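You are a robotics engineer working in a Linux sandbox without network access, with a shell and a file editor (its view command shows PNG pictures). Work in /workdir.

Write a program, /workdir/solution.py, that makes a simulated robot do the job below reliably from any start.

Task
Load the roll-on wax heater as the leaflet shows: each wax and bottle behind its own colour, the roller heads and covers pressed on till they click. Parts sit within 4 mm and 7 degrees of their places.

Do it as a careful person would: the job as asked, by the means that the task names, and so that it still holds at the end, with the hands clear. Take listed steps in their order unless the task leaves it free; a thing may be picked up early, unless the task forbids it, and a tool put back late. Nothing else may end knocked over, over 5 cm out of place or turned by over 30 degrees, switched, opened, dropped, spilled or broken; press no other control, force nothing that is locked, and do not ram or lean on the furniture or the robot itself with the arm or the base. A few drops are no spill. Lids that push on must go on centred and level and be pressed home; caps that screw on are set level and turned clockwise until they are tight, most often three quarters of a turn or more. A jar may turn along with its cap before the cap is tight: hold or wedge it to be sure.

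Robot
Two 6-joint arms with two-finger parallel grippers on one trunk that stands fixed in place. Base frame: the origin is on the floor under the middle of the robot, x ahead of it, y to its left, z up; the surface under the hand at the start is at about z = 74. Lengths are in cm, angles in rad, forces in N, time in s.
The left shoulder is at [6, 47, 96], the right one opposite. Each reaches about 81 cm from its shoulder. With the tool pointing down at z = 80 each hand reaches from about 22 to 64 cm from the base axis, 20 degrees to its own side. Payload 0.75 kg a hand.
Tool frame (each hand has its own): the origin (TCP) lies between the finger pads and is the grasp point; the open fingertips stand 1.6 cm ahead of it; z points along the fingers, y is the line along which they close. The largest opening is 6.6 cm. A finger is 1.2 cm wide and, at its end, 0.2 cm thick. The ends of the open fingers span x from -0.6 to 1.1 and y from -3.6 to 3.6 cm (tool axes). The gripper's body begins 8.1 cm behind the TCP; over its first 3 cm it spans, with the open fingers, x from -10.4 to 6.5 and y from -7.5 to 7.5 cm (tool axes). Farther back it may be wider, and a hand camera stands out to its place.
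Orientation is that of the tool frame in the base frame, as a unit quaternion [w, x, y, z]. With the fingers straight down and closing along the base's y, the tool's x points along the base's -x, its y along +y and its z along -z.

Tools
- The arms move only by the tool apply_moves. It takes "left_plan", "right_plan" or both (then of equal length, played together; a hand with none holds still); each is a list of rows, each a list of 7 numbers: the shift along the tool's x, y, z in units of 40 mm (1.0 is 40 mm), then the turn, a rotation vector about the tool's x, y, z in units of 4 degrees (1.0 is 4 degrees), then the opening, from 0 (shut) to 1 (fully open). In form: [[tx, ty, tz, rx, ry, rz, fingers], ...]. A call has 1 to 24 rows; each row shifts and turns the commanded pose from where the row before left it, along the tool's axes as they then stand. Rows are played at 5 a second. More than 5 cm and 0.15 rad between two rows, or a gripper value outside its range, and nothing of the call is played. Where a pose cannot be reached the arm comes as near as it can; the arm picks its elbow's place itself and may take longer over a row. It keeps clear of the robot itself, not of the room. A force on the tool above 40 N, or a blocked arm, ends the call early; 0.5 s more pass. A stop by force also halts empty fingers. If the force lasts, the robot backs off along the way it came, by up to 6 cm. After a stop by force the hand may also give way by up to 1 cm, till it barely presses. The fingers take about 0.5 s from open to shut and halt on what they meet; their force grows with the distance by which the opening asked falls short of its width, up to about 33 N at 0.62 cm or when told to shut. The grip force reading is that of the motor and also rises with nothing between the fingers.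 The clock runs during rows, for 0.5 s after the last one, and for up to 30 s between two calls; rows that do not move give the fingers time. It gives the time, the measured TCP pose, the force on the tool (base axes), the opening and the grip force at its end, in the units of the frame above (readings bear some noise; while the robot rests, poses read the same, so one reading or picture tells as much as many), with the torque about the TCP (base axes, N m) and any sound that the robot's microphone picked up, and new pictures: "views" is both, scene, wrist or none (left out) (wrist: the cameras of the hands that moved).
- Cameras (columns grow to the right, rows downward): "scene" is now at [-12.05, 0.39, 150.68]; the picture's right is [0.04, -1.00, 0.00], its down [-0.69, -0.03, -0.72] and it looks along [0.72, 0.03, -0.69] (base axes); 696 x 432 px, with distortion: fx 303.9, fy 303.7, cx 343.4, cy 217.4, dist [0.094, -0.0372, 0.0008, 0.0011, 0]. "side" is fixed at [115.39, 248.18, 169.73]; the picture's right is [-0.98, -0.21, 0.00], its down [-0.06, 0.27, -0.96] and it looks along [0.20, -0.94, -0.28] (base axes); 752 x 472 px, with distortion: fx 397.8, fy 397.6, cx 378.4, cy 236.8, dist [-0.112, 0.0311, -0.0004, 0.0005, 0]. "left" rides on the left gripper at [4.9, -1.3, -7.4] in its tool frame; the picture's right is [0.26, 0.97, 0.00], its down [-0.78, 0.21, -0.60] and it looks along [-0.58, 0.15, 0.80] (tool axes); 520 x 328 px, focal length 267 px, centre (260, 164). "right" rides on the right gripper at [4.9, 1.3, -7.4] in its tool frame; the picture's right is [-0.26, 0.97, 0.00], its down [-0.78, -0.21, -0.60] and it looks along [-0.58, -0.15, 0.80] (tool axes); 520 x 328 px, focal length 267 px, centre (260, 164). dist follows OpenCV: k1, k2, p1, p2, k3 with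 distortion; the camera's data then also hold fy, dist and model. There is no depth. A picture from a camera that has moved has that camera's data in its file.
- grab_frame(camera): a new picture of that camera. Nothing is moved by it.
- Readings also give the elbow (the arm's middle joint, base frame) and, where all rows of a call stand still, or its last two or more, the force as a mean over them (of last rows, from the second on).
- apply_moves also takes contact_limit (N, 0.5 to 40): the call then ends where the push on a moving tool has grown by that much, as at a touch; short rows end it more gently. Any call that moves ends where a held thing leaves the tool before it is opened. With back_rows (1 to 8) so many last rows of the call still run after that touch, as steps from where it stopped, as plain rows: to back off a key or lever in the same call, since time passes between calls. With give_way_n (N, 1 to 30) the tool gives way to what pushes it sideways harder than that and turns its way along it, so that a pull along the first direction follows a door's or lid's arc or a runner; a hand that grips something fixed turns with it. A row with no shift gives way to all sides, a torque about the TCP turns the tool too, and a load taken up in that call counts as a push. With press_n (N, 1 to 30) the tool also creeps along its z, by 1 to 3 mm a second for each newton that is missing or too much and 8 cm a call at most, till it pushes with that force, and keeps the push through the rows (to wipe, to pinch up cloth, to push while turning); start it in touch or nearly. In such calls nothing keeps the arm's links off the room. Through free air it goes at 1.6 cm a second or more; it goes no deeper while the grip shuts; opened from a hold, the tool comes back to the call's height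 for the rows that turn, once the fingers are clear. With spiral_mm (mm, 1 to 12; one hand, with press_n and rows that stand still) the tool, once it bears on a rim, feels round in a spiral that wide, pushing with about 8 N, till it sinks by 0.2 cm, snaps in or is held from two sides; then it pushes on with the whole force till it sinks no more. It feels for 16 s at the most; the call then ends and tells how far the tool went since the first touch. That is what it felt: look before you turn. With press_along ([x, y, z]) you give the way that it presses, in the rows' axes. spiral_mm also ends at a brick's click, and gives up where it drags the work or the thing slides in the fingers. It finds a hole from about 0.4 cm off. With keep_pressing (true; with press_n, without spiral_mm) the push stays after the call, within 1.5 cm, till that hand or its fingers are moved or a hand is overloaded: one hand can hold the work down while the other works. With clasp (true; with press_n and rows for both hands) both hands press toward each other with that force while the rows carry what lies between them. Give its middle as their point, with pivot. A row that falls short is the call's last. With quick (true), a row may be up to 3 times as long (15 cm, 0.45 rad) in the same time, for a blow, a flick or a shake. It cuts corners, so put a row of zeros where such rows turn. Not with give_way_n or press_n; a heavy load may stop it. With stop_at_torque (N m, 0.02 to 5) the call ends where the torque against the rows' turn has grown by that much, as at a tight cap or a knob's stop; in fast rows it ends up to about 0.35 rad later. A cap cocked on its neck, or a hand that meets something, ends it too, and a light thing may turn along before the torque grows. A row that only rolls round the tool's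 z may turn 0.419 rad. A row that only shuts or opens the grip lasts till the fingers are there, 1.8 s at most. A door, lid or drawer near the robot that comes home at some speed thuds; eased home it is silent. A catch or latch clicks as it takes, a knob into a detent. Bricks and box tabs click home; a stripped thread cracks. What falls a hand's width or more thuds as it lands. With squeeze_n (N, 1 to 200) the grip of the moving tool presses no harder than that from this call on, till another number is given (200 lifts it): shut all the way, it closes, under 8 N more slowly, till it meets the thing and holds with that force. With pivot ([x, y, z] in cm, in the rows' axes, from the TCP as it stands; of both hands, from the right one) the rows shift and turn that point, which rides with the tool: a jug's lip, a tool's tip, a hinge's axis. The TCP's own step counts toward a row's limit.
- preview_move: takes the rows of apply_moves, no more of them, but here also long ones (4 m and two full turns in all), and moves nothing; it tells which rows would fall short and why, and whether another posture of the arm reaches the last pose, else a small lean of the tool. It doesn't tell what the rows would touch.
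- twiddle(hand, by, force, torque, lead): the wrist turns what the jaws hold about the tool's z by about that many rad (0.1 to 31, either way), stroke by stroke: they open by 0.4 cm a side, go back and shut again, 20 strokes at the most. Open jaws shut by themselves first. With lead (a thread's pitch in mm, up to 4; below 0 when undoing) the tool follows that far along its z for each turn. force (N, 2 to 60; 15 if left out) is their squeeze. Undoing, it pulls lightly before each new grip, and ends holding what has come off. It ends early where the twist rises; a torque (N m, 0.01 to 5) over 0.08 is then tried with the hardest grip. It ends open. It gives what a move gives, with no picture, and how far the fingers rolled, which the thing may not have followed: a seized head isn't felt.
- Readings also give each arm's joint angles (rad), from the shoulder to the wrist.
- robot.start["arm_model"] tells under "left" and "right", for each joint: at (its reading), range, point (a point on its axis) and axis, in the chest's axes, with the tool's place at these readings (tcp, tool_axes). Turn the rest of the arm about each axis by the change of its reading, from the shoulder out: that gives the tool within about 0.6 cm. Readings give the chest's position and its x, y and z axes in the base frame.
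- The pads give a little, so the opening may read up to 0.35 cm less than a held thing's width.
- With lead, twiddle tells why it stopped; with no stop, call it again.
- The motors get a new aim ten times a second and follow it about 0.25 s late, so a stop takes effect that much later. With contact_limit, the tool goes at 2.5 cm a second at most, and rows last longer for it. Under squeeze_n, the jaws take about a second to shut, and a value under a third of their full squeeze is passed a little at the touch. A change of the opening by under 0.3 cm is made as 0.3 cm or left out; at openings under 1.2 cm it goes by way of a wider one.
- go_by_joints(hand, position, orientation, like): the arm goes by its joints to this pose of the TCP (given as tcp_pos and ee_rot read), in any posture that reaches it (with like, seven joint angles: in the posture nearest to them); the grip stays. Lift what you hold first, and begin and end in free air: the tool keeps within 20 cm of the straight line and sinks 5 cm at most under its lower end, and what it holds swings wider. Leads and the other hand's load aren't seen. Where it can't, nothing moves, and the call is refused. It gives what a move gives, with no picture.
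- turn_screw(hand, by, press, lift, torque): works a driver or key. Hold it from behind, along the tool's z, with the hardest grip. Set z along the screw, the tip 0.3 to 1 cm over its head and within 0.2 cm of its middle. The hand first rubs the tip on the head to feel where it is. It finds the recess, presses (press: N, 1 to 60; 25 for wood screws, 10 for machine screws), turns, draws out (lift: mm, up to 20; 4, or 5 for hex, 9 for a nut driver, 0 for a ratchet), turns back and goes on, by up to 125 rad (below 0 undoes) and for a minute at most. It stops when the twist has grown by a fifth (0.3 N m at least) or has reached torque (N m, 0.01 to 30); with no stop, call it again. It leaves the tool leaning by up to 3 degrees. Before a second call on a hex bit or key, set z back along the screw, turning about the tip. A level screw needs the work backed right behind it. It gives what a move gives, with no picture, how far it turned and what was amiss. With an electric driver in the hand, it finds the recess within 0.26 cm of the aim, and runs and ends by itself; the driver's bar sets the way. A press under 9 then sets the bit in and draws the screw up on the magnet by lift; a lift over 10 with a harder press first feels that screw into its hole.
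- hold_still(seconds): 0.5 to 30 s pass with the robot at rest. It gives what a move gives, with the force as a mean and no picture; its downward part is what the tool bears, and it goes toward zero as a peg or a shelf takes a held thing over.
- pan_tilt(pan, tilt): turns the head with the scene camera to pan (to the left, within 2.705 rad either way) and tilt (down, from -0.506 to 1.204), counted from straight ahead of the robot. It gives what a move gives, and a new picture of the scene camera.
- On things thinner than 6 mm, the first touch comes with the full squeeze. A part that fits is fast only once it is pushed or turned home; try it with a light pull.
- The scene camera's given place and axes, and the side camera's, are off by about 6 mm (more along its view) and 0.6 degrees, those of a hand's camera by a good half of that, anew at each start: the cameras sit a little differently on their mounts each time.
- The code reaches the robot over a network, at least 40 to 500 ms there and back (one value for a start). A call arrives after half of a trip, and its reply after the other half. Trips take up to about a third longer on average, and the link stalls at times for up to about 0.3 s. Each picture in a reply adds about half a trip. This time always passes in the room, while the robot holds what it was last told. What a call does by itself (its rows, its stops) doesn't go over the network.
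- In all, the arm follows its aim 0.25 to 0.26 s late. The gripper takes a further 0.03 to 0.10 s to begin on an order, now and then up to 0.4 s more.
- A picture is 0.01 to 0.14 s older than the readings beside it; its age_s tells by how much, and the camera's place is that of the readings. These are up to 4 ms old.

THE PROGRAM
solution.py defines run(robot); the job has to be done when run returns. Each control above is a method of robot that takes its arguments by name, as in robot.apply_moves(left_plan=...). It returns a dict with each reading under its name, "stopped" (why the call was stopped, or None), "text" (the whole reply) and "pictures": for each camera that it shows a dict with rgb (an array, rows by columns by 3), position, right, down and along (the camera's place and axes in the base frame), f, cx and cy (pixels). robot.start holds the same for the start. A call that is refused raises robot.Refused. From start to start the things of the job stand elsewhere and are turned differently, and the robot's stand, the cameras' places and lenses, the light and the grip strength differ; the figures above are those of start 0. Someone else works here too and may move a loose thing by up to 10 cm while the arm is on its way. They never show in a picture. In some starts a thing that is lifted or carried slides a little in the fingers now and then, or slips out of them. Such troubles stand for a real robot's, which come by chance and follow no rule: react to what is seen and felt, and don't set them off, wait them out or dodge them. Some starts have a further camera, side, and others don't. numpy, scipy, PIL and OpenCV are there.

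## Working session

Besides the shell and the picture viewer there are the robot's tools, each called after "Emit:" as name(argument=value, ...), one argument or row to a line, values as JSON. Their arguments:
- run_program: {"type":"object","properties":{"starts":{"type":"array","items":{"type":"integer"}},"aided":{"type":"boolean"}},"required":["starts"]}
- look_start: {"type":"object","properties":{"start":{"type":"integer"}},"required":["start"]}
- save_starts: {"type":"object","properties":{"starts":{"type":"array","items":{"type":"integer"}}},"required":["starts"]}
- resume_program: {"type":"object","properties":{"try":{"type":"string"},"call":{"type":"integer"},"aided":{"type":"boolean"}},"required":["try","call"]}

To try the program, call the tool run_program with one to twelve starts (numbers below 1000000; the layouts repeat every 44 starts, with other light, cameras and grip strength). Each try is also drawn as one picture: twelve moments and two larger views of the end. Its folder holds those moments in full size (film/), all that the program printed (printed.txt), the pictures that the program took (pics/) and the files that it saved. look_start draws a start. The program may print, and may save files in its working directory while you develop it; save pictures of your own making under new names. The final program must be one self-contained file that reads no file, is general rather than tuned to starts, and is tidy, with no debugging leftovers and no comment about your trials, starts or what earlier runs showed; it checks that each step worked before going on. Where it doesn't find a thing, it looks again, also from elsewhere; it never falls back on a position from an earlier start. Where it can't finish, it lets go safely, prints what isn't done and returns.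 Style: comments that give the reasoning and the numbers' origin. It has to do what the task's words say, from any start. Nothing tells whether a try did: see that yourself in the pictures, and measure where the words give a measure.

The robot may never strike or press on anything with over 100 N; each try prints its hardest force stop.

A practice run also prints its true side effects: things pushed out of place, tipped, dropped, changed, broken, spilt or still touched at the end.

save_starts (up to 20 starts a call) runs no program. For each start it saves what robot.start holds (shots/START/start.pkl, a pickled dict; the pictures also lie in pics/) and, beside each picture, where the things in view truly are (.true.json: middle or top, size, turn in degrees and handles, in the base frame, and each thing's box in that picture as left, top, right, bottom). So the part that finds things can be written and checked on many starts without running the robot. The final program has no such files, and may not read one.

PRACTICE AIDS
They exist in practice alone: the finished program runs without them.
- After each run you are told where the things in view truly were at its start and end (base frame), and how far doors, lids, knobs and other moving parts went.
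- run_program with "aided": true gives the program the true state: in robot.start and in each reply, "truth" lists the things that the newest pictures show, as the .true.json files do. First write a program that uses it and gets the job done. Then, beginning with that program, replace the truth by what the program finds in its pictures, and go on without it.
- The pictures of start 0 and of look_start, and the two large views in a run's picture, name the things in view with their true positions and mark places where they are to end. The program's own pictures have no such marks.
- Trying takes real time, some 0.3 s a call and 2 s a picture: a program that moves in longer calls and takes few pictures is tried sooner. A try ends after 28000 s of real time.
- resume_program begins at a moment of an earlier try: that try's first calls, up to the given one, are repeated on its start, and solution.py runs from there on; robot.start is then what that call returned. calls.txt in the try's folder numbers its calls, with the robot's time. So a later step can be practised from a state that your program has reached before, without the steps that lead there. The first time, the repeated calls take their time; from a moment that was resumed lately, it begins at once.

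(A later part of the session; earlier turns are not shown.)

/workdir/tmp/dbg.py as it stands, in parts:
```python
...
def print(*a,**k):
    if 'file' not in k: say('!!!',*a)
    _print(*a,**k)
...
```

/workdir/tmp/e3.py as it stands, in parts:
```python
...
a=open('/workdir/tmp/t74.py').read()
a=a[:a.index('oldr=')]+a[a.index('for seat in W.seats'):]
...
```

Emit:
run_program(
  starts=[34,35,36,37,38,39,1003,2010],
  aided=true,
)

```text
start 34: the program ran to its end; ended at 1263 s after 487 calls; force stops 0; side effects: none; picture: runs/033_start34/film.png
truly, at the start (base frame, cm): wax heater dock middle [51.9, 17.1, 75.7], turned -42.0 degrees; wax hand piece middle [50.1, 51.6, 78.7], turned -94.0 degrees; honey wax cartridge middle [52.8, -23.7, 79.7], turned -88.0 degrees; wax hand piece middle [57.0, 51.6, 78.7], turned -91.0 degrees; rose wax cartridge middle [59.7, -24.0, 79.7], turned -92.0 degrees; wax hand piece middle [63.9, 51.7, 78.7], turned -88.0 degrees; aloe wax cartridge middle [45.9, -23.4, 79.7], turned -96.0 degrees; wax cleanser bottle middle [43.2, 51.9, 79.2], turned -100.0 degrees; wax oil bottle middle [39.0, -23.4, 79.2], turned -83.0 degrees; roller head middle [39.5, -12.4, 75.8], turned -98.0 degrees; heater cover middle [43.3, 40.9, 77.4], turned -86.0 degrees; roller head middle [46.4, -12.7, 75.8], turned -92.0 degrees; heater cover middle [50.2, 40.9, 77.4], turned -91.0 degrees; roller head middle [53.3, -13.0, 75.8], turned -86.0 degrees; heater cover middle [57.1, 40.9, 77.4], turned -96.0 degrees; wax tray middle [49.5, -18.1, 74.6], turned -93.0 degrees
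truly, at the end (base frame, cm): wax heater dock middle [27.9, 0.2, 75.7], turned -89.0 degrees; wax hand piece middle [28.6, 8.2, 79.6], turned 91.0 degrees; honey wax cartridge middle [28.6, 8.2, 81.2], turned -88.0 degrees; wax hand piece middle [28.7, 0.3, 79.6], turned 91.0 degrees; rose wax cartridge middle [28.7, 0.2, 81.2], turned -89.0 degrees; wax hand piece middle [28.8, -7.7, 79.6], turned -89.0 degrees; aloe wax cartridge middle [28.7, -7.8, 81.2], turned -89.0 degrees; wax cleanser bottle middle [28.5, 14.8, 80.2], turned -8.0 degrees; wax oil bottle middle [28.8, -14.5, 80.2], turned 153.0 degrees; roller head middle [28.7, -7.8, 87.1], turned -90.0 degrees; heater cover middle [28.8, -7.7, 86.2], turned -89.0 degrees; roller head middle [28.6, 0.2, 87.1], turned -90.0 degrees; heater cover middle [28.7, 0.3, 86.2], turned -89.0 degrees; roller head middle [28.6, 8.2, 87.1], turned -89.0 degrees; heater cover middle [28.6, 8.2, 86.2], turned 90.0 degrees; heater tray middle [53.6, 46.4, 74.6], turned -90.0 degrees
not done: [] rss MB 374

start 35: the program ran to its end; ended at 1481 s after 569 calls; force stops 0; side effects: none; picture: runs/033_start35/film.png
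truly, at the start (base frame, cm): wax heater dock middle [48.8, 0.5, 75.7], turned 161.0 degrees; wax hand piece middle [51.1, 41.7, 78.7], turned -94.0 degrees; honey wax cartridge middle [58.0, -34.0, 79.7], turned -85.0 degrees; wax hand piece middle [58.0, 41.7, 78.7], turned -91.0 degrees; rose wax cartridge middle [64.9, -34.0, 79.7], turned -89.0 degrees; wax hand piece middle [64.9, 41.7, 78.7], turned -88.0 degrees; aloe wax cartridge middle [51.1, -34.0, 79.7], turned -93.0 degrees; wax cleanser bottle middle [44.2, 42.0, 79.2], turned -100.0 degrees; wax oil bottle middle [44.2, -34.3, 79.2], turned -80.0 degrees; roller head middle [44.2, -23.3, 75.8], turned -95.0 degrees; heater cover middle [44.2, 31.0, 77.4], turned -86.0 degrees; roller head middle [51.1, -23.3, 75.8], turned -89.0 degrees; heater cover middle [51.1, 31.0, 77.4], turned -91.0 degrees; roller head middle [58.0, -23.3, 75.8], turned -83.0 degrees; heater cover middle [58.0, 31.0, 77.4], turned -96.0 degrees; heater tray middle [54.5, 36.5, 74.6], turned -90.0 degrees
truly, at the end (base frame, cm): wax heater dock middle [27.7, 0.6, 75.7], turned -91.0 degrees; wax hand piece middle [28.5, 8.6, 79.6], turned 90.0 degrees; honey wax cartridge middle [28.5, 8.5, 81.2], turned 91.0 degrees; wax hand piece middle [28.4, 0.6, 79.6], turned 89.0 degrees; rose wax cartridge middle [28.4, 0.6, 81.2], turned -91.0 degrees; wax hand piece middle [28.4, -7.5, 79.6], turned 89.0 degrees; aloe wax cartridge middle [28.4, -7.6, 81.2], turned -91.0 degrees; wax cleanser bottle middle [28.6, 15.2, 80.2], turned 12.0 degrees; wax oil bottle middle [28.4, -14.1, 80.2], turned 157.0 degrees; roller head middle [28.4, -7.6, 87.1], turned -91.0 degrees; heater cover middle [28.4, -7.5, 86.2], turned -90.0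 degrees; roller head middle [28.4, 0.6, 87.1], turned -91.0 degrees; heater cover middle [28.4, 0.6, 86.2], turned -92.0 degrees; roller head middle [28.6, 8.6, 87.2], turned -89.0 degrees; heater cover middle [28.5, 8.6, 86.2], turned -89.0 degrees; heater tray middle [54.5, 36.5, 74.6], turned -90.0 degrees
rose cover: the cover does not sit as it should
not done: [] rss MB 368

start 36: the program ran to its end; ended at 1326 s after 514 calls; force stops 0; side effects: none; picture: runs/033_start36/film.png
truly, at the start (base frame, cm): wax heater dock middle [54.1, -0.2, 75.7], turned 126.0 degrees; wax hand piece middle [49.5, 37.0, 78.7], turned -96.0 degrees; honey wax cartridge middle [55.5, -38.8, 79.7], turned -97.0 degrees; wax hand piece middle [56.4, 36.8, 78.7], turned -93.0 degrees; rose wax cartridge middle [62.3, -40.2, 79.7], turned -101.0 degrees; wax hand piece middle [63.3, 36.5, 78.7], turned -90.0 degrees; aloe wax cartridge middle [48.7, -37.4, 79.7], turned -105.0 degrees; wax cleanser bottle middle [42.7, 37.5, 79.2], turned -102.0 degrees; wax oil bottle middle [41.9, -36.3, 79.2], turned -92.0 degrees; roller head middle [44.1, -25.5, 75.8], turned -107.0 degrees; heater cover middle [42.3, 26.5, 77.4], turned -88.0 degrees; roller head middle [50.9, -26.9, 75.8], turned -101.0 degrees; heater cover middle [49.2, 26.3, 77.4], turned -93.0 degrees; roller head middle [57.7, -28.3, 75.8], turned -95.0 degrees; heater cover middle [56.1, 26.1, 77.4], turned -98.0 degrees; heater tray middle [52.8, 31.7, 74.6], turned -92.0 degrees
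truly, at the end (base frame, cm): wax heater dock middle [27.4, 0.5, 75.7], turned -90.0 degrees; wax hand piece middle [28.2, 8.4, 79.6], turned 91.0 degrees; honey wax cartridge middle [28.3, 8.4, 81.2], turned 91.0 degrees; wax hand piece middle [28.3, 0.4, 79.6], turned 90.0 degrees; rose wax cartridge middle [28.2, 0.4, 81.2], turned -90.0 degrees; wax hand piece middle [28.3, -7.6, 79.6], turned -90.0 degrees; aloe wax cartridge middle [28.3, -7.5, 81.2], turned -90.0 degrees; wax cleanser bottle middle [28.2, 15.1, 80.2], turned -12.0 degrees; wax oil bottle middle [28.2, -14.2, 80.2], turned -18.0 degrees; roller head middle [28.3, -7.5, 87.2], turned -90.0 degrees; heater cover middle [28.3, -7.6, 86.2], turned -90.0 degrees; roller head middle [28.2, 0.4, 87.1], turned -90.0 degrees; heater cover middle [28.3, 0.4, 86.2], turned -89.0 degrees; roller head middle [28.3, 8.4, 87.2], turned 90.0 degrees; heater cover middle [28.2, 8.4, 86.2], turned -89.0 degrees; heater tray middle [52.8, 31.7, 74.6], turned -92.0 degrees
not done: [] rss MB 427

start 37: the program ran to its end; ended at 1493 s after 494 calls; force stops 0; side effects: none; picture: runs/033_start37/film.png
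truly, at the start (base frame, cm): wax heater dock middle [50.8, 2.5, 75.7], turned -136.0 degrees; wax hand piece middle [47.5, 36.8, 78.7], turned -92.0 degrees; honey wax cartridge middle [56.8, -38.6, 79.7], turned -84.0 degrees; wax hand piece middle [54.4, 37.1, 78.7], turned -89.0 degrees; rose wax cartridge middle [63.7, -38.5, 79.7], turned -88.0 degrees; wax hand piece middle [61.3, 37.3, 78.7], turned -86.0 degrees; aloe wax cartridge middle [49.9, -38.8, 79.7], turned -92.0 degrees; wax cleanser bottle middle [40.6, 36.9, 79.2], turned -98.0 degrees; wax oil bottle middle [43.0, -39.2, 79.2], turned -79.0 degrees; roller head middle [42.8, -28.2, 75.8], turned -94.0 degrees; heater cover middle [41.0, 25.9, 77.4], turned -84.0 degrees; roller head middle [49.7, -28.1, 75.8], turned -88.0 degrees; heater cover middle [47.9, 26.1, 77.4], turned -89.0 degrees; roller head middle [56.6, -27.9, 75.8], turned -82.0 degrees; heater cover middle [54.8, 26.4, 77.4], turned -94.0 degrees; heater tray middle [51.1, 31.7, 74.6], turned -88.0 degrees
truly, at the end (base frame, cm): wax heater dock middle [27.3, -0.3, 75.7], turned -92.0 degrees; wax hand piece middle [28.4, 7.7, 79.6], turned -91.0 degrees; honey wax cartridge middle [28.4, 7.7, 81.2], turned 89.0 degrees; wax hand piece middle [28.2, -0.3, 79.6], turned -91.0 degrees; rose wax cartridge middle [28.2, -0.4, 81.2], turned -91.0 degrees; wax hand piece middle [27.9, -8.3, 79.6], turned 88.0 degrees; aloe wax cartridge middle [27.9, -8.3, 81.2], turned -92.0 degrees; wax cleanser bottle middle [28.5, 14.3, 80.2], turned 20.0 degrees; wax oil bottle middle [27.8, -14.9, 80.2], turned 171.0 degrees; roller head middle [28.0, -8.2, 87.2], turned -92.0 degrees; heater cover middle [27.9, -8.3, 86.2], turned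 -92.0 degrees; roller head middle [28.2, -0.3, 87.2], turned -91.0 degrees; heater cover middle [28.2, -0.3, 86.2], turned -91.0 degrees; roller head middle [28.4, 7.7, 87.1], turned 89.0 degrees; heater cover middle [28.4, 7.7, 86.2], turned -91.0 degrees; heater tray middle [51.1, 31.7, 74.6], turned -88.0 degrees
honey roller head: a part is no longer where it was
not done: [] rss MB 412

start 38: the program ran to its end; ended at 2106 s after 674 calls; force stops 0; side effects: none; picture: runs/033_start38/film.png
truly, at the start (base frame, cm): wax heater dock middle [56.0, 9.9, 75.7], turned -107.0 degrees; wax hand piece middle [53.8, 47.0, 78.7], turned -94.0 degrees; honey wax cartridge middle [63.0, -29.0, 79.7], turned -85.0 degrees; wax hand piece middle [60.7, 47.0, 78.7], turned -91.0 degrees; rose wax cartridge middle [69.9, -29.0, 79.7], turned -89.0 degrees; wax hand piece middle [67.6, 47.0, 78.7], turned -88.0 degrees; aloe wax cartridge middle [56.1, -29.0, 79.7], turned -93.0 degrees; wax cleanser bottle middle [46.9, 47.3, 79.2], turned -100.0 degrees; wax oil bottle middle [49.2, -29.3, 79.2], turned -80.0 degrees; roller head middle [49.2, -18.3, 75.8], turned -95.0 degrees; heater cover middle [46.9, 36.3, 77.4], turned -86.0 degrees; roller head middle [56.1, -18.3, 75.8], turned -89.0 degrees; heater cover middle [53.8, 36.3, 77.4], turned -91.0 degrees; roller head middle [63.0, -18.3, 75.8], turned -83.0 degrees; heater cover middle [60.7, 36.3, 77.4], turned -96.0 degrees; heater tray middle [57.2, 41.8, 74.6], turned -90.0 degrees
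truly, at the end (base frame, cm): wax heater dock middle [27.3, 0.2, 75.7], turned -89.0 degrees; wax hand piece middle [27.9, 8.3, 79.6], turned 91.0 degrees; honey wax cartridge middle [27.8, 8.3, 81.2], turned -89.0 degrees; wax hand piece middle [28.1, 0.2, 79.6], turned 92.0 degrees; rose wax cartridge middle [28.1, 0.2, 81.2], turned -89.0 degrees; wax hand piece middle [28.4, -7.8, 79.6], turned -88.0 degrees; aloe wax cartridge middle [28.4, -7.8, 81.2], turned -88.0 degrees; wax cleanser bottle middle [27.8, 14.9, 80.2], turned -4.0 degrees; wax oil bottle middle [28.5, -14.2, 80.2], turned 151.0 degrees; roller head middle [28.3, -7.8, 87.1], turned -86.0 degrees; heater cover middle [28.4, -7.8, 86.2], turned 91.0 degrees; roller head middle [28.1, 0.2, 87.1], turned -88.0 degrees; heater cover middle [28.1, 0.2, 86.2], turned -87.0 degrees; roller head middle [27.8, 8.3, 87.1], turned -88.0 degrees; heater cover middle [27.9, 8.3, 86.2], turned -89.0 degrees; heater tray middle [57.2, 41.8, 74.6], turned -90.0 degrees
honey cartridge: the right arm: stopped in row 4 (right hand): the held thing left the tool
honey roller head: a part is no longer where it was
honey roller head: a part is no longer where it was
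honey roller head: the left arm: out of reach
honey roller head: the left arm: out of reach
honey roller head: the left arm: out of reach
honey roller head: the left arm: out of reach
honey roller head: the left arm: out of reach
honey roller head: the roller head does not sit as it should
not done: [] rss MB 636

start 39: the program ran to its end; ended at 10 s after 5 calls; force stops 0; side effects: none; picture: runs/033_start39/film.png
truly, at the start (base frame, cm): wax heater dock middle [49.9, 4.6, 75.7], turned 104.0 degrees; wax hand piece middle [51.1, 41.7, 78.7], turned -94.0 degrees; honey wax cartridge middle [58.0, -34.0, 79.7], turned -85.0 degrees; wax hand piece middle [58.0, 41.7, 78.7], turned -91.0 degrees; rose wax cartridge middle [64.9, -34.0, 79.7], turned -89.0 degrees; wax hand piece middle [64.9, 41.7, 78.7], turned -88.0 degrees; aloe wax cartridge middle [51.1, -34.0, 79.7], turned -93.0 degrees; wax cleanser bottle middle [44.2, 42.0, 79.2], turned -100.0 degrees; wax oil bottle middle [44.2, -34.3, 79.2], turned -80.0 degrees; roller head middle [44.2, -23.3, 75.8], turned -95.0 degrees; heater cover middle [44.2, 31.0, 77.4], turned -86.0 degrees; roller head middle [51.1, -23.3, 75.8], turned -89.0 degrees; heater cover middle [51.1, 31.0, 77.4], turned -91.0 degrees; roller head middle [58.0, -23.3, 75.8], turned -83.0 degrees; heater cover middle [58.0, 31.0, 77.4], turned -96.0 degrees; heater tray middle [54.5, 36.5, 74.6], turned -90.0 degrees
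truly, at the end (base frame, cm): wax heater dock middle [49.9, 4.6, 75.7], turned 104.0 degrees; wax hand piece middle [51.1, 41.7, 78.7], turned -94.0 degrees; honey wax cartridge middle [58.0, -34.0, 79.7], turned -85.0 degrees; wax hand piece middle [58.0, 41.7, 78.7], turned -91.0 degrees; rose wax cartridge middle [64.9, -34.0, 79.7], turned -89.0 degrees; wax hand piece middle [64.9, 41.7, 78.7], turned -88.0 degrees; aloe wax cartridge middle [51.1, -34.0, 79.7], turned -93.0 degrees; wax cleanser bottle middle [44.2, 42.0, 79.2], turned -100.0 degrees; wax oil bottle middle [44.2, -34.3, 79.2], turned -80.0 degrees; roller head middle [44.2, -23.3, 75.8], turned -95.0 degrees; heater cover middle [44.2, 31.0, 77.4], turned -86.0 degrees; roller head middle [51.1, -23.3, 75.8], turned -89.0 degrees; heater cover middle [51.1, 31.0, 77.4], turned -91.0 degrees; roller head middle [58.0, -23.3, 75.8], turned -83.0 degrees; heater cover middle [58.0, 31.0, 77.4], turned -96.0 degrees; heater tray middle [54.5, 36.5, 74.6], turned -90.0 degrees
dock: no such method
dock: no such method
dock: no such method

start 1003: the program ran to its end; ended at 1326 s after 492 calls; force stops 0; side effects: none; picture: runs/033_start1003/film.png
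truly, at the start (base frame, cm): wax heater dock middle [48.8, 0.5, 75.7], turned 161.0 degrees; wax hand piece middle [51.1, 41.7, 78.7], turned -94.0 degrees; honey wax cartridge middle [58.0, -34.0, 79.7], turned -85.0 degrees; wax hand piece middle [58.0, 41.7, 78.7], turned -91.0 degrees; rose wax cartridge middle [64.9, -34.0, 79.7], turned -89.0 degrees; wax hand piece middle [64.9, 41.7, 78.7], turned -88.0 degrees; aloe wax cartridge middle [51.1, -34.0, 79.7], turned -93.0 degrees; wax cleanser bottle middle [44.2, 42.0, 79.2], turned -100.0 degrees; wax oil bottle middle [44.2, -34.3, 79.2], turned -80.0 degrees; roller head middle [44.2, -23.3, 75.8], turned -95.0 degrees; heater cover middle [44.2, 31.0, 77.4], turned -86.0 degrees; roller head middle [51.1, -23.3, 75.8], turned -89.0 degrees; heater cover middle [51.1, 31.0, 77.4], turned -91.0 degrees; roller head middle [58.0, -23.3, 75.8], turned -83.0 degrees; heater cover middle [58.0, 31.0, 77.4], turned -96.0 degrees; heater tray middle [54.5, 36.5, 74.6], turned -90.0 degrees
truly, at the end (base frame, cm): wax heater dock middle [27.5, 0.6, 75.7], turned -90.0 degrees; wax hand piece middle [28.2, 8.7, 79.6], turned -90.0 degrees; honey wax cartridge middle [28.2, 8.6, 81.2], turned 90.0 degrees; wax hand piece middle [28.3, 0.7, 79.6], turned 91.0 degrees; rose wax cartridge middle [28.3, 0.6, 81.2], turned 91.0 degrees; wax hand piece middle [28.3, -7.3, 79.6], turned -90.0 degrees; aloe wax cartridge middle [28.3, -7.4, 81.2], turned -90.0 degrees; wax cleanser bottle middle [28.1, 15.3, 80.2], turned -24.0 degrees; wax oil bottle middle [28.5, -14.0, 80.2], turned 157.0 degrees; roller head middle [28.3, -7.4, 87.1], turned -90.0 degrees; heater cover middle [28.3, -7.3, 86.2], turned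 -90.0 degrees; roller head middle [28.3, 0.6, 87.1], turned -90.0 degrees; heater cover middle [28.3, 0.7, 86.2], turned -90.0 degrees; roller head middle [28.2, 8.6, 87.2], turned -90.0 degrees; heater cover middle [28.2, 8.7, 86.2], turned -90.0 degrees; heater tray middle [54.5, 36.5, 74.6], turned -90.0 degrees
the right arm: stopped in row 5 (right hand): the held thing left the tool
aloe hand piece: a part is no longer where it was
not done: [] rss MB 384

start 2010: the program ran to its end; ended at 1349 s after 521 calls; force stops 0; side effects: none; picture: runs/033_start2010/film.png
truly, at the start (base frame, cm): wax heater dock middle [53.3, 0.8, 75.7], turned -140.0 degrees; wax hand piece middle [56.1, 36.7, 78.7], turned -94.0 degrees; honey wax cartridge middle [57.2, -38.7, 79.7], turned -94.0 degrees; wax hand piece middle [63.0, 36.7, 78.7], turned -91.0 degrees; rose wax cartridge middle [64.0, -39.8, 79.7], turned -98.0 degrees; wax hand piece middle [69.9, 36.7, 78.7], turned -88.0 degrees; aloe wax cartridge middle [50.4, -37.6, 79.7], turned -102.0 degrees; wax cleanser bottle middle [49.2, 37.0, 79.2], turned -100.0 degrees; wax oil bottle middle [43.5, -36.8, 79.2], turned -89.0 degrees; roller head middle [45.3, -25.9, 75.8], turned -104.0 degrees; heater cover middle [49.2, 26.0, 77.4], turned -86.0 degrees; roller head middle [52.1, -27.0, 75.8], turned -98.0 degrees; heater cover middle [56.1, 26.0, 77.4], turned -91.0 degrees; roller head middle [58.9, -28.1, 75.8], turned -92.0 degrees; heater cover middle [63.0, 26.0, 77.4], turned -96.0 degrees; wax tray middle [54.6, -32.7, 74.6], turned -99.0 degrees
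truly, at the end (base frame, cm): wax heater dock middle [28.2, 0.3, 75.7], turned -91.0 degrees; wax hand piece middle [29.1, 8.4, 79.6], turned 89.0 degrees; honey wax cartridge middle [29.1, 8.3, 81.2], turned 89.0 degrees; wax hand piece middle [29.0, 0.4, 79.6], turned 89.0 degrees; rose wax cartridge middle [28.9, 0.3, 81.2], turned -92.0 degrees; wax hand piece middle [29.0, -7.7, 79.6], turned -91.0 degrees; aloe wax cartridge middle [29.0, -7.7, 81.2], turned 89.0 degrees; wax cleanser bottle middle [29.1, 15.0, 80.2], turned 171.0 degrees; wax oil bottle middle [28.9, -14.3, 80.2], turned 157.0 degrees; roller head middle [29.0, -7.7, 87.1], turned -91.0 degrees; heater cover middle [29.0, -7.7, 86.2], turned -90.0 degrees; roller head middle [28.9, 0.4, 87.1], turned -91.0 degrees; heater cover middle [29.0, 0.4, 86.2], turned -92.0 degrees; roller head middle [29.1, 8.4, 87.2], turned -92.0 degrees; heater cover middle [29.1, 8.4, 86.2], turned -92.0 degrees; wax tray middle [54.6, -32.7, 74.6], turned -99.0 degrees
the right arm: out of reach
aloe cartridge: the part has left the fingers (opening 1.4 cm)
not done: [] rss MB 459
```

```bash
cd /workdir; cat runs/033_start39/calls.txt; cat runs/033_start39/printed.txt; cat runs/033_start39/debug.txt | head; ls runs/033_start39 runs/033_start39/pics; python3 - <<'E'
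import pickle
for s in range(40):
    st=pickle.load(open(f'/workdir/shots/{s}/start.pkl','rb'))
    p=st['pictures']['scene']
    print(s,sorted(st['pictures']),st.get('head pan, tilt'),[round(x,1) for x in p['position']],[round(x,2) for x in p['along']],p['rgb'].shape[:2],round(p['f']))
E
```

```text
1 4.5 s apply_moves
2 8.7 s apply_moves
dock: no such method
dock: no such method
dock: no such method
!!! dock: no such method
!!! dock: no such method
!!! dock: no such method
runs/033_start39:
calls.txt
debug.txt
film
film.png
log.pkl
pics
printed.txt
solution.py

runs/033_start39/pics:
000_left.json
000_left.png
000_right.json
000_right.png
000_scene.json
000_scene.png
000_side.json
000_side.png
0 ['left', 'right', 'scene', 'side'] [0.044, 0.764] [np.float64(-12.0), np.float64(0.4), np.float64(150.7)] [np.float64(0.72), np.float64(0.03), np.float64(-0.69)] (432, 696) 304
1 ['left', 'right', 'scene', 'side'] [0.014, 0.742] [np.float64(-12.0), np.float64(0.1), np.float64(150.9)] [np.float64(0.74), np.float64(0.01), np.float64(-0.68)] (432, 696) 322
2 ['left', 'right', 'scene', 'side'] [-0.084, 0.801] [np.float64(-12.3), np.float64(-0.7), np.float64(150.4)] [np.float64(0.69), np.float64(-0.06), np.float64(-0.72)] (432, 696) 264
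3 ['left', 'right', 'scene', 'side'] [0.038, 0.927] [np.float64(-13.0), np.float64(0.3), np.float64(149.3)] [np.float64(0.6), np.float64(0.02), np.float64(-0.8)] (432, 696) 283
4 ['left', 'right', 'scene', 'side'] [0.175, 0.906] [np.float64(-12.9), np.float64(1.4), np.float64(149.5)] [np.float64(0.61), np.float64(0.11), np.float64(-0.79)] (432, 696) 349
5 ['left', 'right', 'scene', 'side'] [-0.265, 1.025] [np.float64(-13.8), np.float64(-1.9), np.float64(148.6)] [np.float64(0.5), np.float64(-0.14), np.float64(-0.85)] (432, 696) 265
6 ['left', 'right', 'scene', 'side'] [-0.098, 0.897] [np.float64(-12.8), np.float64(-0.8), np.float64(149.6)] [np.float64(0.62), np.float64(-0.06), np.float64(-0.78)] (432, 696) 340
7 ['left', 'right', 'scene', 'side'] [0.15, 0.752] [np.float64(-12.1), np.float64(1.3), np.float64(150.8)] [np.float64(0.72), np.float64(0.11), np.float64(-0.68)] (432, 696) 351
8 ['left', 'right', 'scene', 'side'] [0.168, 1.023] [np.float64(-13.7), np.float64(1.2), np.float64(148.6)] [np.float64(0.51), np.float64(0.09), np.float64(-0.85)] (432, 696) 301
9 ['left', 'right', 'scene', 'side'] [0.209, 0.951] [np.float64(-13.3), np.float64(1.6), np.float64(149.2)] [np.float64(0.57), np.float64(0.12), np.float64(-0.81)] (432, 696) 275
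10 ['left', 'right', 'scene', 'side'] [0.119, 0.723] [np.float64(-11.9), np.float64(1.0), np.float64(151.0)] [np.float64(0.74), np.float64(0.09), np.float64(-0.66)] (432, 696) 286
11 ['left', 'right', 'scene', 'side'] [0.096, 0.874] [np.float64(-12.7), np.float64(0.8), np.float64(149.8)] [np.float64(0.64), np.float64(0.06), np.float64(-0.77)] (432, 696) 353
12 ['left', 'right', 'scene', 'side'] [-0.213, 0.75] [np.float64(-12.2), np.float64(-1.8), np.float64(150.8)] [np.float64(0.71), np.float64(-0.16), np.float64(-0.68)] (432, 696) 323
13 ['left', 'right', 'scene', 'side'] [-0.133, 0.778] [np.float64(-12.2), np.float64(-1.1), np.float64(150.6)] [np.float64(0.71), np.float64(-0.09), np.float64(-0.7)] (432, 696) 296
14 ['left', 'right', 'scene', 'side'] [0.337, 0.852] [np.float64(-13.0), np.float64(2.7), np.float64(149.9)] [np.float64(0.62), np.float64(0.22), np.float64(-0.75)] (432, 696) 289
15 ['left', 'right', 'scene', 'side'] [0.07, 0.817] [np.float64(-12.3), np.float64(0.6), np.float64(150.2)] [np.float64(0.68), np.float64(0.05), np.float64(-0.73)] (432, 696) 265
16 ['left', 'right', 'scene', 'side'] [0.182, 1.0] [np.float64(-13.5), np.float64(1.3), np.float64(148.8)] [np.float64(0.53), np.float64(0.1), np.float64(-0.84)] (432, 696) 286
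17 ['left', 'right', 'scene', 'side'] [-0.127, 0.946] [np.float64(-13.1), np.float64(-1.0), np.float64(149.2)] [np.float64(0.58), np.float64(-0.07), np.float64(-0.81)] (432, 696) 267
18 ['left', 'right', 'scene', 'side'] [0.215, 0.834] [np.float64(-12.6), np.float64(1.8), np.float64(150.1)] [np.float64(0.66), np.float64(0.14), np.float64(-0.74)] (432, 696) 285
19 ['left', 'right', 'scene', 'side'] [-0.202, 0.986] [np.float64(-13.5), np.float64(-1.5), np.float64(148.9)] [np.float64(0.54), np.float64(-0.11), np.float64(-0.83)] (432, 696) 321
20 ['left', 'right', 'scene', 'side'] [-0.234, 0.979] [np.float64(-13.5), np.float64(-1.7), np.float64(148.9)] [np.float64(0.54), np.float64(-0.13), np.float64(-0.83)] (432, 696) 341
21 ['left', 'right', 'scene', 'side'] [-0.037, 0.799] [np.float64(-12.2), np.float64(-0.3), np.float64(150.4)] [np.float64(0.7), np.float64(-0.03), np.float64(-0.72)] (432, 696) 296
22 ['left', 'right', 'scene', 'side'] [0.0, 1.037] [np.float64(-13.7), np.float64(0.0), np.float64(148.5)] [np.float64(0.51), np.float64(0.0), np.float64(-0.86)] (432, 696) 290
23 ['left', 'right', 'scene', 'side'] [0.126, 0.771] [np.float64(-12.2), np.float64(1.1), np.float64(150.6)] [np.float64(0.71), np.float64(0.09), np.float64(-0.7)] (432, 696) 273
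24 ['left', 'right', 'scene', 'side'] [0.052, 0.684] [np.float64(-11.7), np.float64(0.5), np.float64(151.4)] [np.float64(0.77), np.float64(0.04), np.float64(-0.63)] (432, 696) 268
25 ['left', 'right', 'scene', 'side'] [-0.012, 0.693] [np.float64(-11.7), np.float64(-0.1), np.float64(151.3)] [np.float64(0.77), np.float64(-0.01), np.float64(-0.64)] (432, 696) 337
26 ['left', 'right', 'scene', 'side'] [0.267, 0.705] [np.float64(-12.1), np.float64(2.4), np.float64(151.2)] [np.float64(0.73), np.float64(0.2), np.float64(-0.65)] (432, 696) 336
27 ['left', 'right', 'scene', 'side'] [0.091, 1.004] [np.float64(-13.5), np.float64(0.6), np.float64(148.8)] [np.float64(0.53), np.float64(0.05), np.float64(-0.84)] (432, 696) 353
28 ['left', 'right', 'scene', 'side'] [0.12, 0.953] [np.float64(-13.2), np.float64(0.9), np.float64(149.1)] [np.float64(0.57), np.float64(0.07), np.float64(-0.82)] (432, 696) 264
29 ['left', 'right', 'scene', 'side'] [-0.024, 0.824] [np.float64(-12.4), np.float64(-0.2), np.float64(150.2)] [np.float64(0.68), np.float64(-0.02), np.float64(-0.73)] (432, 696) 340
30 ['left', 'right', 'scene', 'side'] [0.164, 0.78] [np.float64(-12.2), np.float64(1.4), np.float64(150.5)] [np.float64(0.7), np.float64(0.12), np.float64(-0.7)] (432, 696) 293
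31 ['left', 'right', 'scene', 'side'] [-0.091, 0.623] [np.float64(-11.5), np.float64(-0.8), np.float64(151.9)] [np.float64(0.81), np.float64(-0.07), np.float64(-0.58)] (432, 696) 274
32 ['left', 'right', 'scene', 'side'] [0.225, 0.826] [np.float64(-12.6), np.float64(1.9), np.float64(150.2)] [np.float64(0.66), np.float64(0.15), np.float64(-0.73)] (432, 696) 325
33 ['left', 'right', 'scene', 'side'] [0.133, 0.728] [np.float64(-12.0), np.float64(1.2), np.float64(151.0)] [np.float64(0.74), np.float64(0.1), np.float64(-0.66)] (432, 696) 269
34 ['left', 'right', 'scene', 'side'] [-0.003, 0.904] [np.float64(-12.8), np.float64(-0.0), np.float64(149.5)] [np.float64(0.62), np.float64(-0.0), np.float64(-0.79)] (432, 696) 282
35 ['left', 'right', 'scene', 'side'] [-0.065, 0.749] [np.float64(-12.0), np.float64(-0.6), np.float64(150.8)] [np.float64(0.73), np.float64(-0.05), np.float64(-0.68)] (432, 696) 301
36 ['left', 'right', 'scene', 'side'] [-0.131, 0.826] [np.float64(-12.4), np.float64(-1.1), np.float64(150.2)] [np.float64(0.67), np.float64(-0.09), np.float64(-0.73)] (432, 696) 284
37 ['left', 'right', 'scene', 'side'] [-0.106, 0.983] [np.float64(-13.4), np.float64(-0.8), np.float64(148.9)] [np.float64(0.55), np.float64(-0.06), np.float64(-0.83)] (432, 696) 283
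38 ['left', 'right', 'scene', 'side'] [0.321, 1.016] [np.float64(-13.9), np.float64(2.3), np.float64(148.7)] [np.float64(0.5), np.float64(0.17), np.float64(-0.85)] (432, 696) 292
39 ['left', 'right', 'scene', 'side'] None [np.float64(-38.8), np.float64(253.5), np.float64(172.7)] [np.float64(0.55), np.float64(-0.8), np.float64(-0.25)] (432, 696) 569
```

```bash
cd /workdir && python3 - <<'E'
import pickle,cv2,numpy as np
st=pickle.load(open('/workdir/shots/39/start.pkl','rb'))
s0=pickle.load(open('/workdir/shots/0/start.pkl','rb'))
print([k for k in s0 if k not in st],[k for k in st if k not in s0])
print(st['text'][:1500])
for k,p in st['pictures'].items(): print(k,{a:(np.round(b,2).tolist() if a not in('rgb','model') else getattr(b,'shape',b)) for a,b in p.items()})
print(st['arm_model']['left']); print(s0['arm_model']['left'])
ims=[cv2.resize(st['pictures'][k]['rgb'][:,:,::-1],(752,472)) for k in ('scene','side','left','right')]
cv2.imwrite('tmp/a.png',np.vstack([np.hstack(ims[:2]),np.hstack(ims[2:])]))
E
```

```text
['head pan, tilt'] []
time: 0.0
left_tcp_pos: [32.52, 13.82, 106.03]
left_ee_rot: [-0.004, 0.002, 1.0, 0.006]
left_force: [0.3, -0.1, 0.3]
left_ft_torque: [0.02, -0.03, 0.05]
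left_opening: 6.6
left_gripper_force: 0.0
left_joint angles: [0.897, 0.239, 0.0, 1.257, 0.0, 1.663, 0.892]
left_elbow: [13.99, 36.89, 123.7]
right_tcp_pos: [27.58, -8.46, 107.84]
right_ee_rot: [-0.004, -0.002, 1.0, -0.006]
right_force: [-0.2, 0.5, 0.3]
right_ft_torque: [0.01, -0.01, 0.02]
right_opening: 6.6
right_gripper_force: 0.0
right_joint angles: [1.059, 0.312, 0.0, 1.087, 0.002, 1.758, 1.056]
right_elbow: [13.28, -33.99, 122.69]
chest position: [0.0, -0.0, 96.02]
chest axes: [[1.0, 0.0, 0.0], [0.0, 1.0, 0.0], [0.0, 0.0, 1.0]]
scene {'position': [-38.81, 253.51, 172.71], 'right': [-0.82, -0.57, 0.0], 'down': [-0.14, 0.2, -0.97], 'along': [0.55, -0.8, -0.25], 'f': 568.8, 'cx': 343.4, 'cy': 217.4, 'fy': 568.4, 'dist': [0.09, -0.04, 0.0, 0.0, 0.0], 'model': 'radial', 'age_s': 0.09, 'rgb': (432, 696, 3)}
right {'position': [22.74, -7.17, 115.13], 'right': [0.25, 0.97, -0.02], 'down': [0.78, -0.19, 0.59], 'along': [0.57, -0.16, -0.8], 'f': 267.0, 'cx': 260.0, 'cy': 164.0, 'age_s': 0.09, 'rgb': (328, 520, 3)}
left {'position': [27.68, 12.49, 113.52], 'right': [-0.25, 0.97, 0.01], 'down': [0.78, 0.2, 0.59], 'along': [0.57, 0.16, -0.81], 'f': 267.0, 'cx': 260.0, 'cy': 164.0, 'age_s': 0.1, 'rgb': (328, 520, 3)}
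side {'position': [35.94, 182.36, 212.57], 'right': [-0.87, -0.49, 0.0], 'down': [-0.24, 0.43, -0.87], 'along': [0.43, -0.76, -0.49], 'f': 477.9, 'cx': 378.4, 'cy': 236.8, 'fy': 477.7, 'dist': [-0.11, 0.03, -0.0, 0.0, 0.0], 'model': 'radial', 'age_s': 0.09, 'rgb': (472, 752, 3)}
{'at': [0.89658, 0.23859, 0.00017, 1.25629, 0.00017, 1.66295, 0.89204], 'range': [[-3.05433, 3.05433], [-1.81514, 1.22173], [0.0, 0.0], [0.03491, 3.10669], [-3.05433, 3.05433], [-1.8326, 2.19911], [-3.05433, 3.05433]], 'point': [[6.0, 47.0, -4.8], [6.0, 47.0, 0.0], [6.0, 47.0, 0.0], [14.04, 36.94, 27.74], [26.49, 21.36, 29.26], [32.72, 13.58, 30.02], [32.61, 13.71, 19.54]], 'axis': [[0.0, 0.0, -1.0], [0.7811, 0.6244, 0.0], [0.0, 0.0, 0.0], [0.7811, 0.6244, 0.0], [-0.6226, 0.7789, -0.0758], [0.7812, 0.6243, -0.0002], [0.0103, -0.0126, 0.9999]], 'slides': [False, False, False, False, False, False, False], 'tcp': [32.52, 13.83, 10.05], 'tool_axes': [[-0.9999, 0.0037, 0.0095], [0.0038, 0.9999, 0.0126], [-0.0095, 0.0126, -0.9999]]}
{'at': [1.06343, 0.32673, 0.00017, 1.1322, 0.00244, 1.6996, 1.05784], 'range': [[-3.05433, 3.05433], [-1.81514, 1.22173], [0.0, 0.0], [0.03491, 3.10669], [-3.05433, 3.05433], [-1.8326, 2.19911], [-3.05433, 3.05433]], 'point': [[6.0, 47.0, -4.8], [6.0, 47.0, 0.0], [6.0, 47.0, 0.0], [13.42, 33.65, 26.5], [23.08, 16.28, 28.73], [27.91, 7.6, 29.85], [27.8, 7.74, 19.38]], 'axis': [[0.0, 0.0, -1.0], [0.874, 0.4859, 0.0], [0.0, 0.0, 0.0], [0.874, 0.4859, 0.0], [-0.4829, 0.8685, -0.1117], [0.8741, 0.4857, -0.0025], [0.0104, -0.0135, 0.9999]], 'slides': [False, False, False, False, False, False, False], 'tcp': [27.71, 7.87, 9.88], 'tool_axes': [[-0.9999, 0.005, 0.0097], [0.0052, 0.9999, 0.0135], [-0.0096, 0.0135, -0.9999]]}
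```

```bash
cd /workdir && wc -l src/*.py && cat build.sh && cat src/g_survey.py
```

```text
    74 src/a_geom.py
   158 src/b_parts.py
   146 src/b_shapes.py
   152 src/c_seek.py
   348 src/c_view.py
   227 src/d_arm.py
    60 src/e_eye.py
   148 src/f_table.py
   164 src/g_survey.py
   113 src/h_dock.py
   282 src/h_take.py
   263 src/i_load.py
    89 src/j_job.py
  2224 total
#!/bin/bash
# usage: build.sh extra files...
cd /workdir; cat src/a_geom.py src/b_shapes.py src/b_parts.py src/c_view.py src/c_seek.py src/[d-j]_*.py "$@" > solution.py; python3 -m py_compile solution.py


class Surveyor(Table):
    """Finds the dock and the loose parts."""
    STANDING = sigmas(0.2, 10, 2, 0.1)

    def find_dock(self):
        """The head camera shows the whole table, and the dock is large enough for it."""
        for hand in self.hands:
            self.park(hand)
        shape = dock_shape([(seat.kind.shape, seat.foot) for seat in self.seats if seat.part])
        for pan, tilt in ((0, 0.9), (0.2, 1.05), (-0.2, 0.75)):
            picture = self.robot.pan_tilt(pan=pan, tilt=tilt)["pictures"]["scene"]
            view = View(picture, Pose(picture["position"]), sigmas(0.6, 0.6, 0.6, 0.6))
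            tries = [seek(view, shape, [standing(x, y, TABLE, yaw) for yaw in range(0, 360, 6)], 15)
                     for x in (32, 52) for y in (-8, 12)]
            dock = max(tries, key=lambda body: body.edges + 0.3 * body.colours)
            if dock.support > 0.5 and dock.edges > 0.2:
                return self.move_load(standing(*dock.pose.p[:2], TABLE, dock.pose.yaw))
        raise Trouble("the dock is not to be seen")

    def move_load(self, pose):
        """Takes note that the dock, with all that is on it, now stands at this pose."""
        self.dock = self.dock or Body(dock_shape(), pose)
        change = pose * self.dock.pose.inverse()
        for body in self.loaded:
            body.pose = body.prior = change * body.pose

    def missing(self):
        """For each shape, how many loose parts the open seats still ask for."""
        wanted = Counter(seat.kind.shape for seat in self.seats if not seat.part)
        return wanted - Counter(body.shape for body in self.loose)

    def survey(self):
        """Finds the loose parts.

        From the head, parts in a row hide each other, so the hands look down on them: at places
        13 cm apart, which is the width of the view between the fingers. If that leaves parts
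        missing or faint, they look again from between these places, and at the table's near half."""
        found = []
        for x, first, azimuth in ((55, 5, 0), (58, 11, 12), (40, 2, -12), (30, 22, 0)):
            for hand in self.hands:
                for y in range(first, 56, 13):
                    target = np.array([x, y * hand.side + 2, TRAY + 4])
                    pose = hand.pulled_in(hand.aimed(target, azimuth * hand.side, 66, 32))
                    found += self.look_down(hand, self.raised(hand, pose, 3))
                self.park(hand)
            self.loose = []
            for body in sorted(found, key=lambda b: -b.score):
                if self.missing()[body.shape] and not any(clash(body, other) for other in self.things()):
                    self.loose.append(body)
            if not self.missing() and min(body.score for body in self.loose) > 0.58:
                break
        # The dock stands in an aisle between the two trays.
        ys = np.array([body.pose.p[1] for body in self.loose]) - self.dock.pose.p[1]
        self.aisle = self.dock.pose.p[1] + (ys[ys > 0].min(initial=32) + ys[ys < 0].max(initial=-32)) / 2

    def look_down(self, hand, pose):
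        """The loose parts in a picture from this pose, placed by what it shows of the hand's errors."""
        view = hand.view(self.travel(hand, pose, views="wrist"))
        anchors = []
        if Trace(view, self.dock, self.loaded).weight.sum() > 100:
            if lock(view, self.loaded, reach=4) > 0.55:
                anchors = [Body(self.dock.shape, self.dock.pose, sigmas(0.1, 0.7, 0.8, 0.05))]
            else:
                view.frame = view.prior
        shapes = {seat.kind.shape: None for seat in self.seats if not seat.part}
        middle = view.ground(view.centre, TRAY)[0]
        for _ in range(2):
            before = view.frame
            found = detect(view, shapes, middle, 30, self.loaded)
            for body in found:
                body.spread = self.STANDING
            # That the parts stand upright on one level shows how the hand truly leans.
            fit([view], found + anchors, blurs=(3, 2, 1.3, 1))
            if np.linalg.norm(view.frame.twist_from(before)[:3]) < np.radians(1.5):
                break
        if anchors or len(found) >= 3:
            hand.learn(view)
        return found

    def confirm(self, hand, reply, part):
        """Brings a loose part and its neighbours up to date, or marks those astray that have gone."""
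        view = hand.view(reply)
        group = [body for body in self.loose if body is part or np.linalg.norm(body.pose.p - part.pose.p) < 16
                 and Trace(view, body, self.things()).weight.sum() > 12]
        seen = refind(view, group, self.things(*group), self.STANDING)
        found = seen[group.index(part)].real
        for old, new in zip(group, seen):
            # A neighbour may be half hidden, so it takes more to call it gone.
            old.astray = not new.real and (old is part or new.shown > 30 and new.score < 0.3)
            if found and new.real:
                old.pose = old.prior = new.pose
        if any(body.astray for body in group):
            raise Trouble("a part is no longer where it was")
        hand.learn(view)

    def find_strays(self, wanted):
        """Looks for each part that has gone astray, and for one of the wanted shape if none is known."""
        for stray in [body for body in self.loose if body.astray]:
            self.search(stray)
        if not any(body.shape is wanted for body in self.loose):
            self.search(Body(wanted, Pose((45, self.aisle, TABLE))))

    def search(self, stray):
        """Looks over the table for a part in any attitude, beginning where it was last.

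        A second sweep looks between the places of the first, and from the side."""
        if stray in self.loose:
            self.loose.remove(stray)
        last, looks, tried = stray.middle[:2], [], []
        for xs, first, azimuth in (((25, 40, 55, 66), -52, 0), ((32, 47, 60), -45, 25)):
            places = sorted(itertools.product(xs, range(first, 53, 13)), key=lambda p: np.linalg.norm(p - last))
            looks += [(x, y, azimuth) for x, y in [last, *places]]
        for x, y, azimuth in looks:
            hand = self.hands[int(y < 0)]
            self.park(self.other(hand))
            hand.fingers = 1
            pose = hand.aimed(np.array([x, y, TRAY + 2]), -azimuth * hand.side, 70, 31, 5)
            pose = self.raised(hand, hand.pulled_in(pose), 3)
            if not hand.reaches(pose):
                continue
            view = self.righted(hand, self.travel(hand, pose, views="wrist"))
            for guess in detect(view, [stray.shape], view.ground(view.centre, TABLE + 0.2)[0], 26, self.things(), True):
                if all(np.linalg.norm((*guess.middle, azimuth) - place) > 2.5 for place in tried):
                    tried.append(np.r_[guess.middle, azimuth])
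                    part = self.inspect(hand, guess, stray)
                    if part:
                        return self.loose.append(part)

    def righted(self, hand, reply):
        """A picture of this hand, set right by the known things if it shows enough of them."""
        view = hand.view(reply)
        known = [body for body in self.things() if not body.astray and Trace(view, body, self.things()).weight.sum() > 15]
        if len(known) > 1 or self.dock in known:
            if lock(view, known, self.things(*known), reach=3.5) > 0.55:
                hand.learn(view)
                view.prior, view.spread = view.frame, sigmas(1, 1, 0.25, 0.25)
            else:
                view.frame = view.prior
        return view

    def inspect(self, hand, guess, stray):
        """The part that two close pictures from different sides show at this guess, or None."""
        views, target, guess.astray = [], guess.middle, True
        facing = np.degrees(np.arctan2(*(target - hand.shoulder)[1::-1]))
        self.loose.append(guess)
        try:
            for side in (1, -1):
                for off, elevation in itertools.product((45, 30, 15, 0), (55, 45, 35)):
                    pose = hand.aimed(target, facing + side * off, elevation, 17 + guess.shape.size[2] / 2, 8)
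                    pose = self.raised(hand, pose, 2.5, unit(pose.carry(hand.mount.p) - target))
                    if hand.reaches(pose, 2) and np.linalg.norm(pose.carry(hand.mount.p) - target) < 27:
                        views.append(self.righted(hand, self.travel(hand, pose, views="wrist")))
                        break
        finally:
            self.loose.remove(guess)
        part = views and examine(views, guess.shape, np.r_[target[:2], TABLE + 0.2], self.things())
        if not part or not part.real or any(clash(part, other) for other in self.things()):
            return None
        if part.shape.clear and part.pose.R[:, 2] @ stray.pose.R[:, 2] < 0:
            # A cover looks the same from both ends, so what was last known of it decides.
            part.pose = part.pose * Pose(part.shape.size[2] * EZ, turn(EX, 180))
        return part
```

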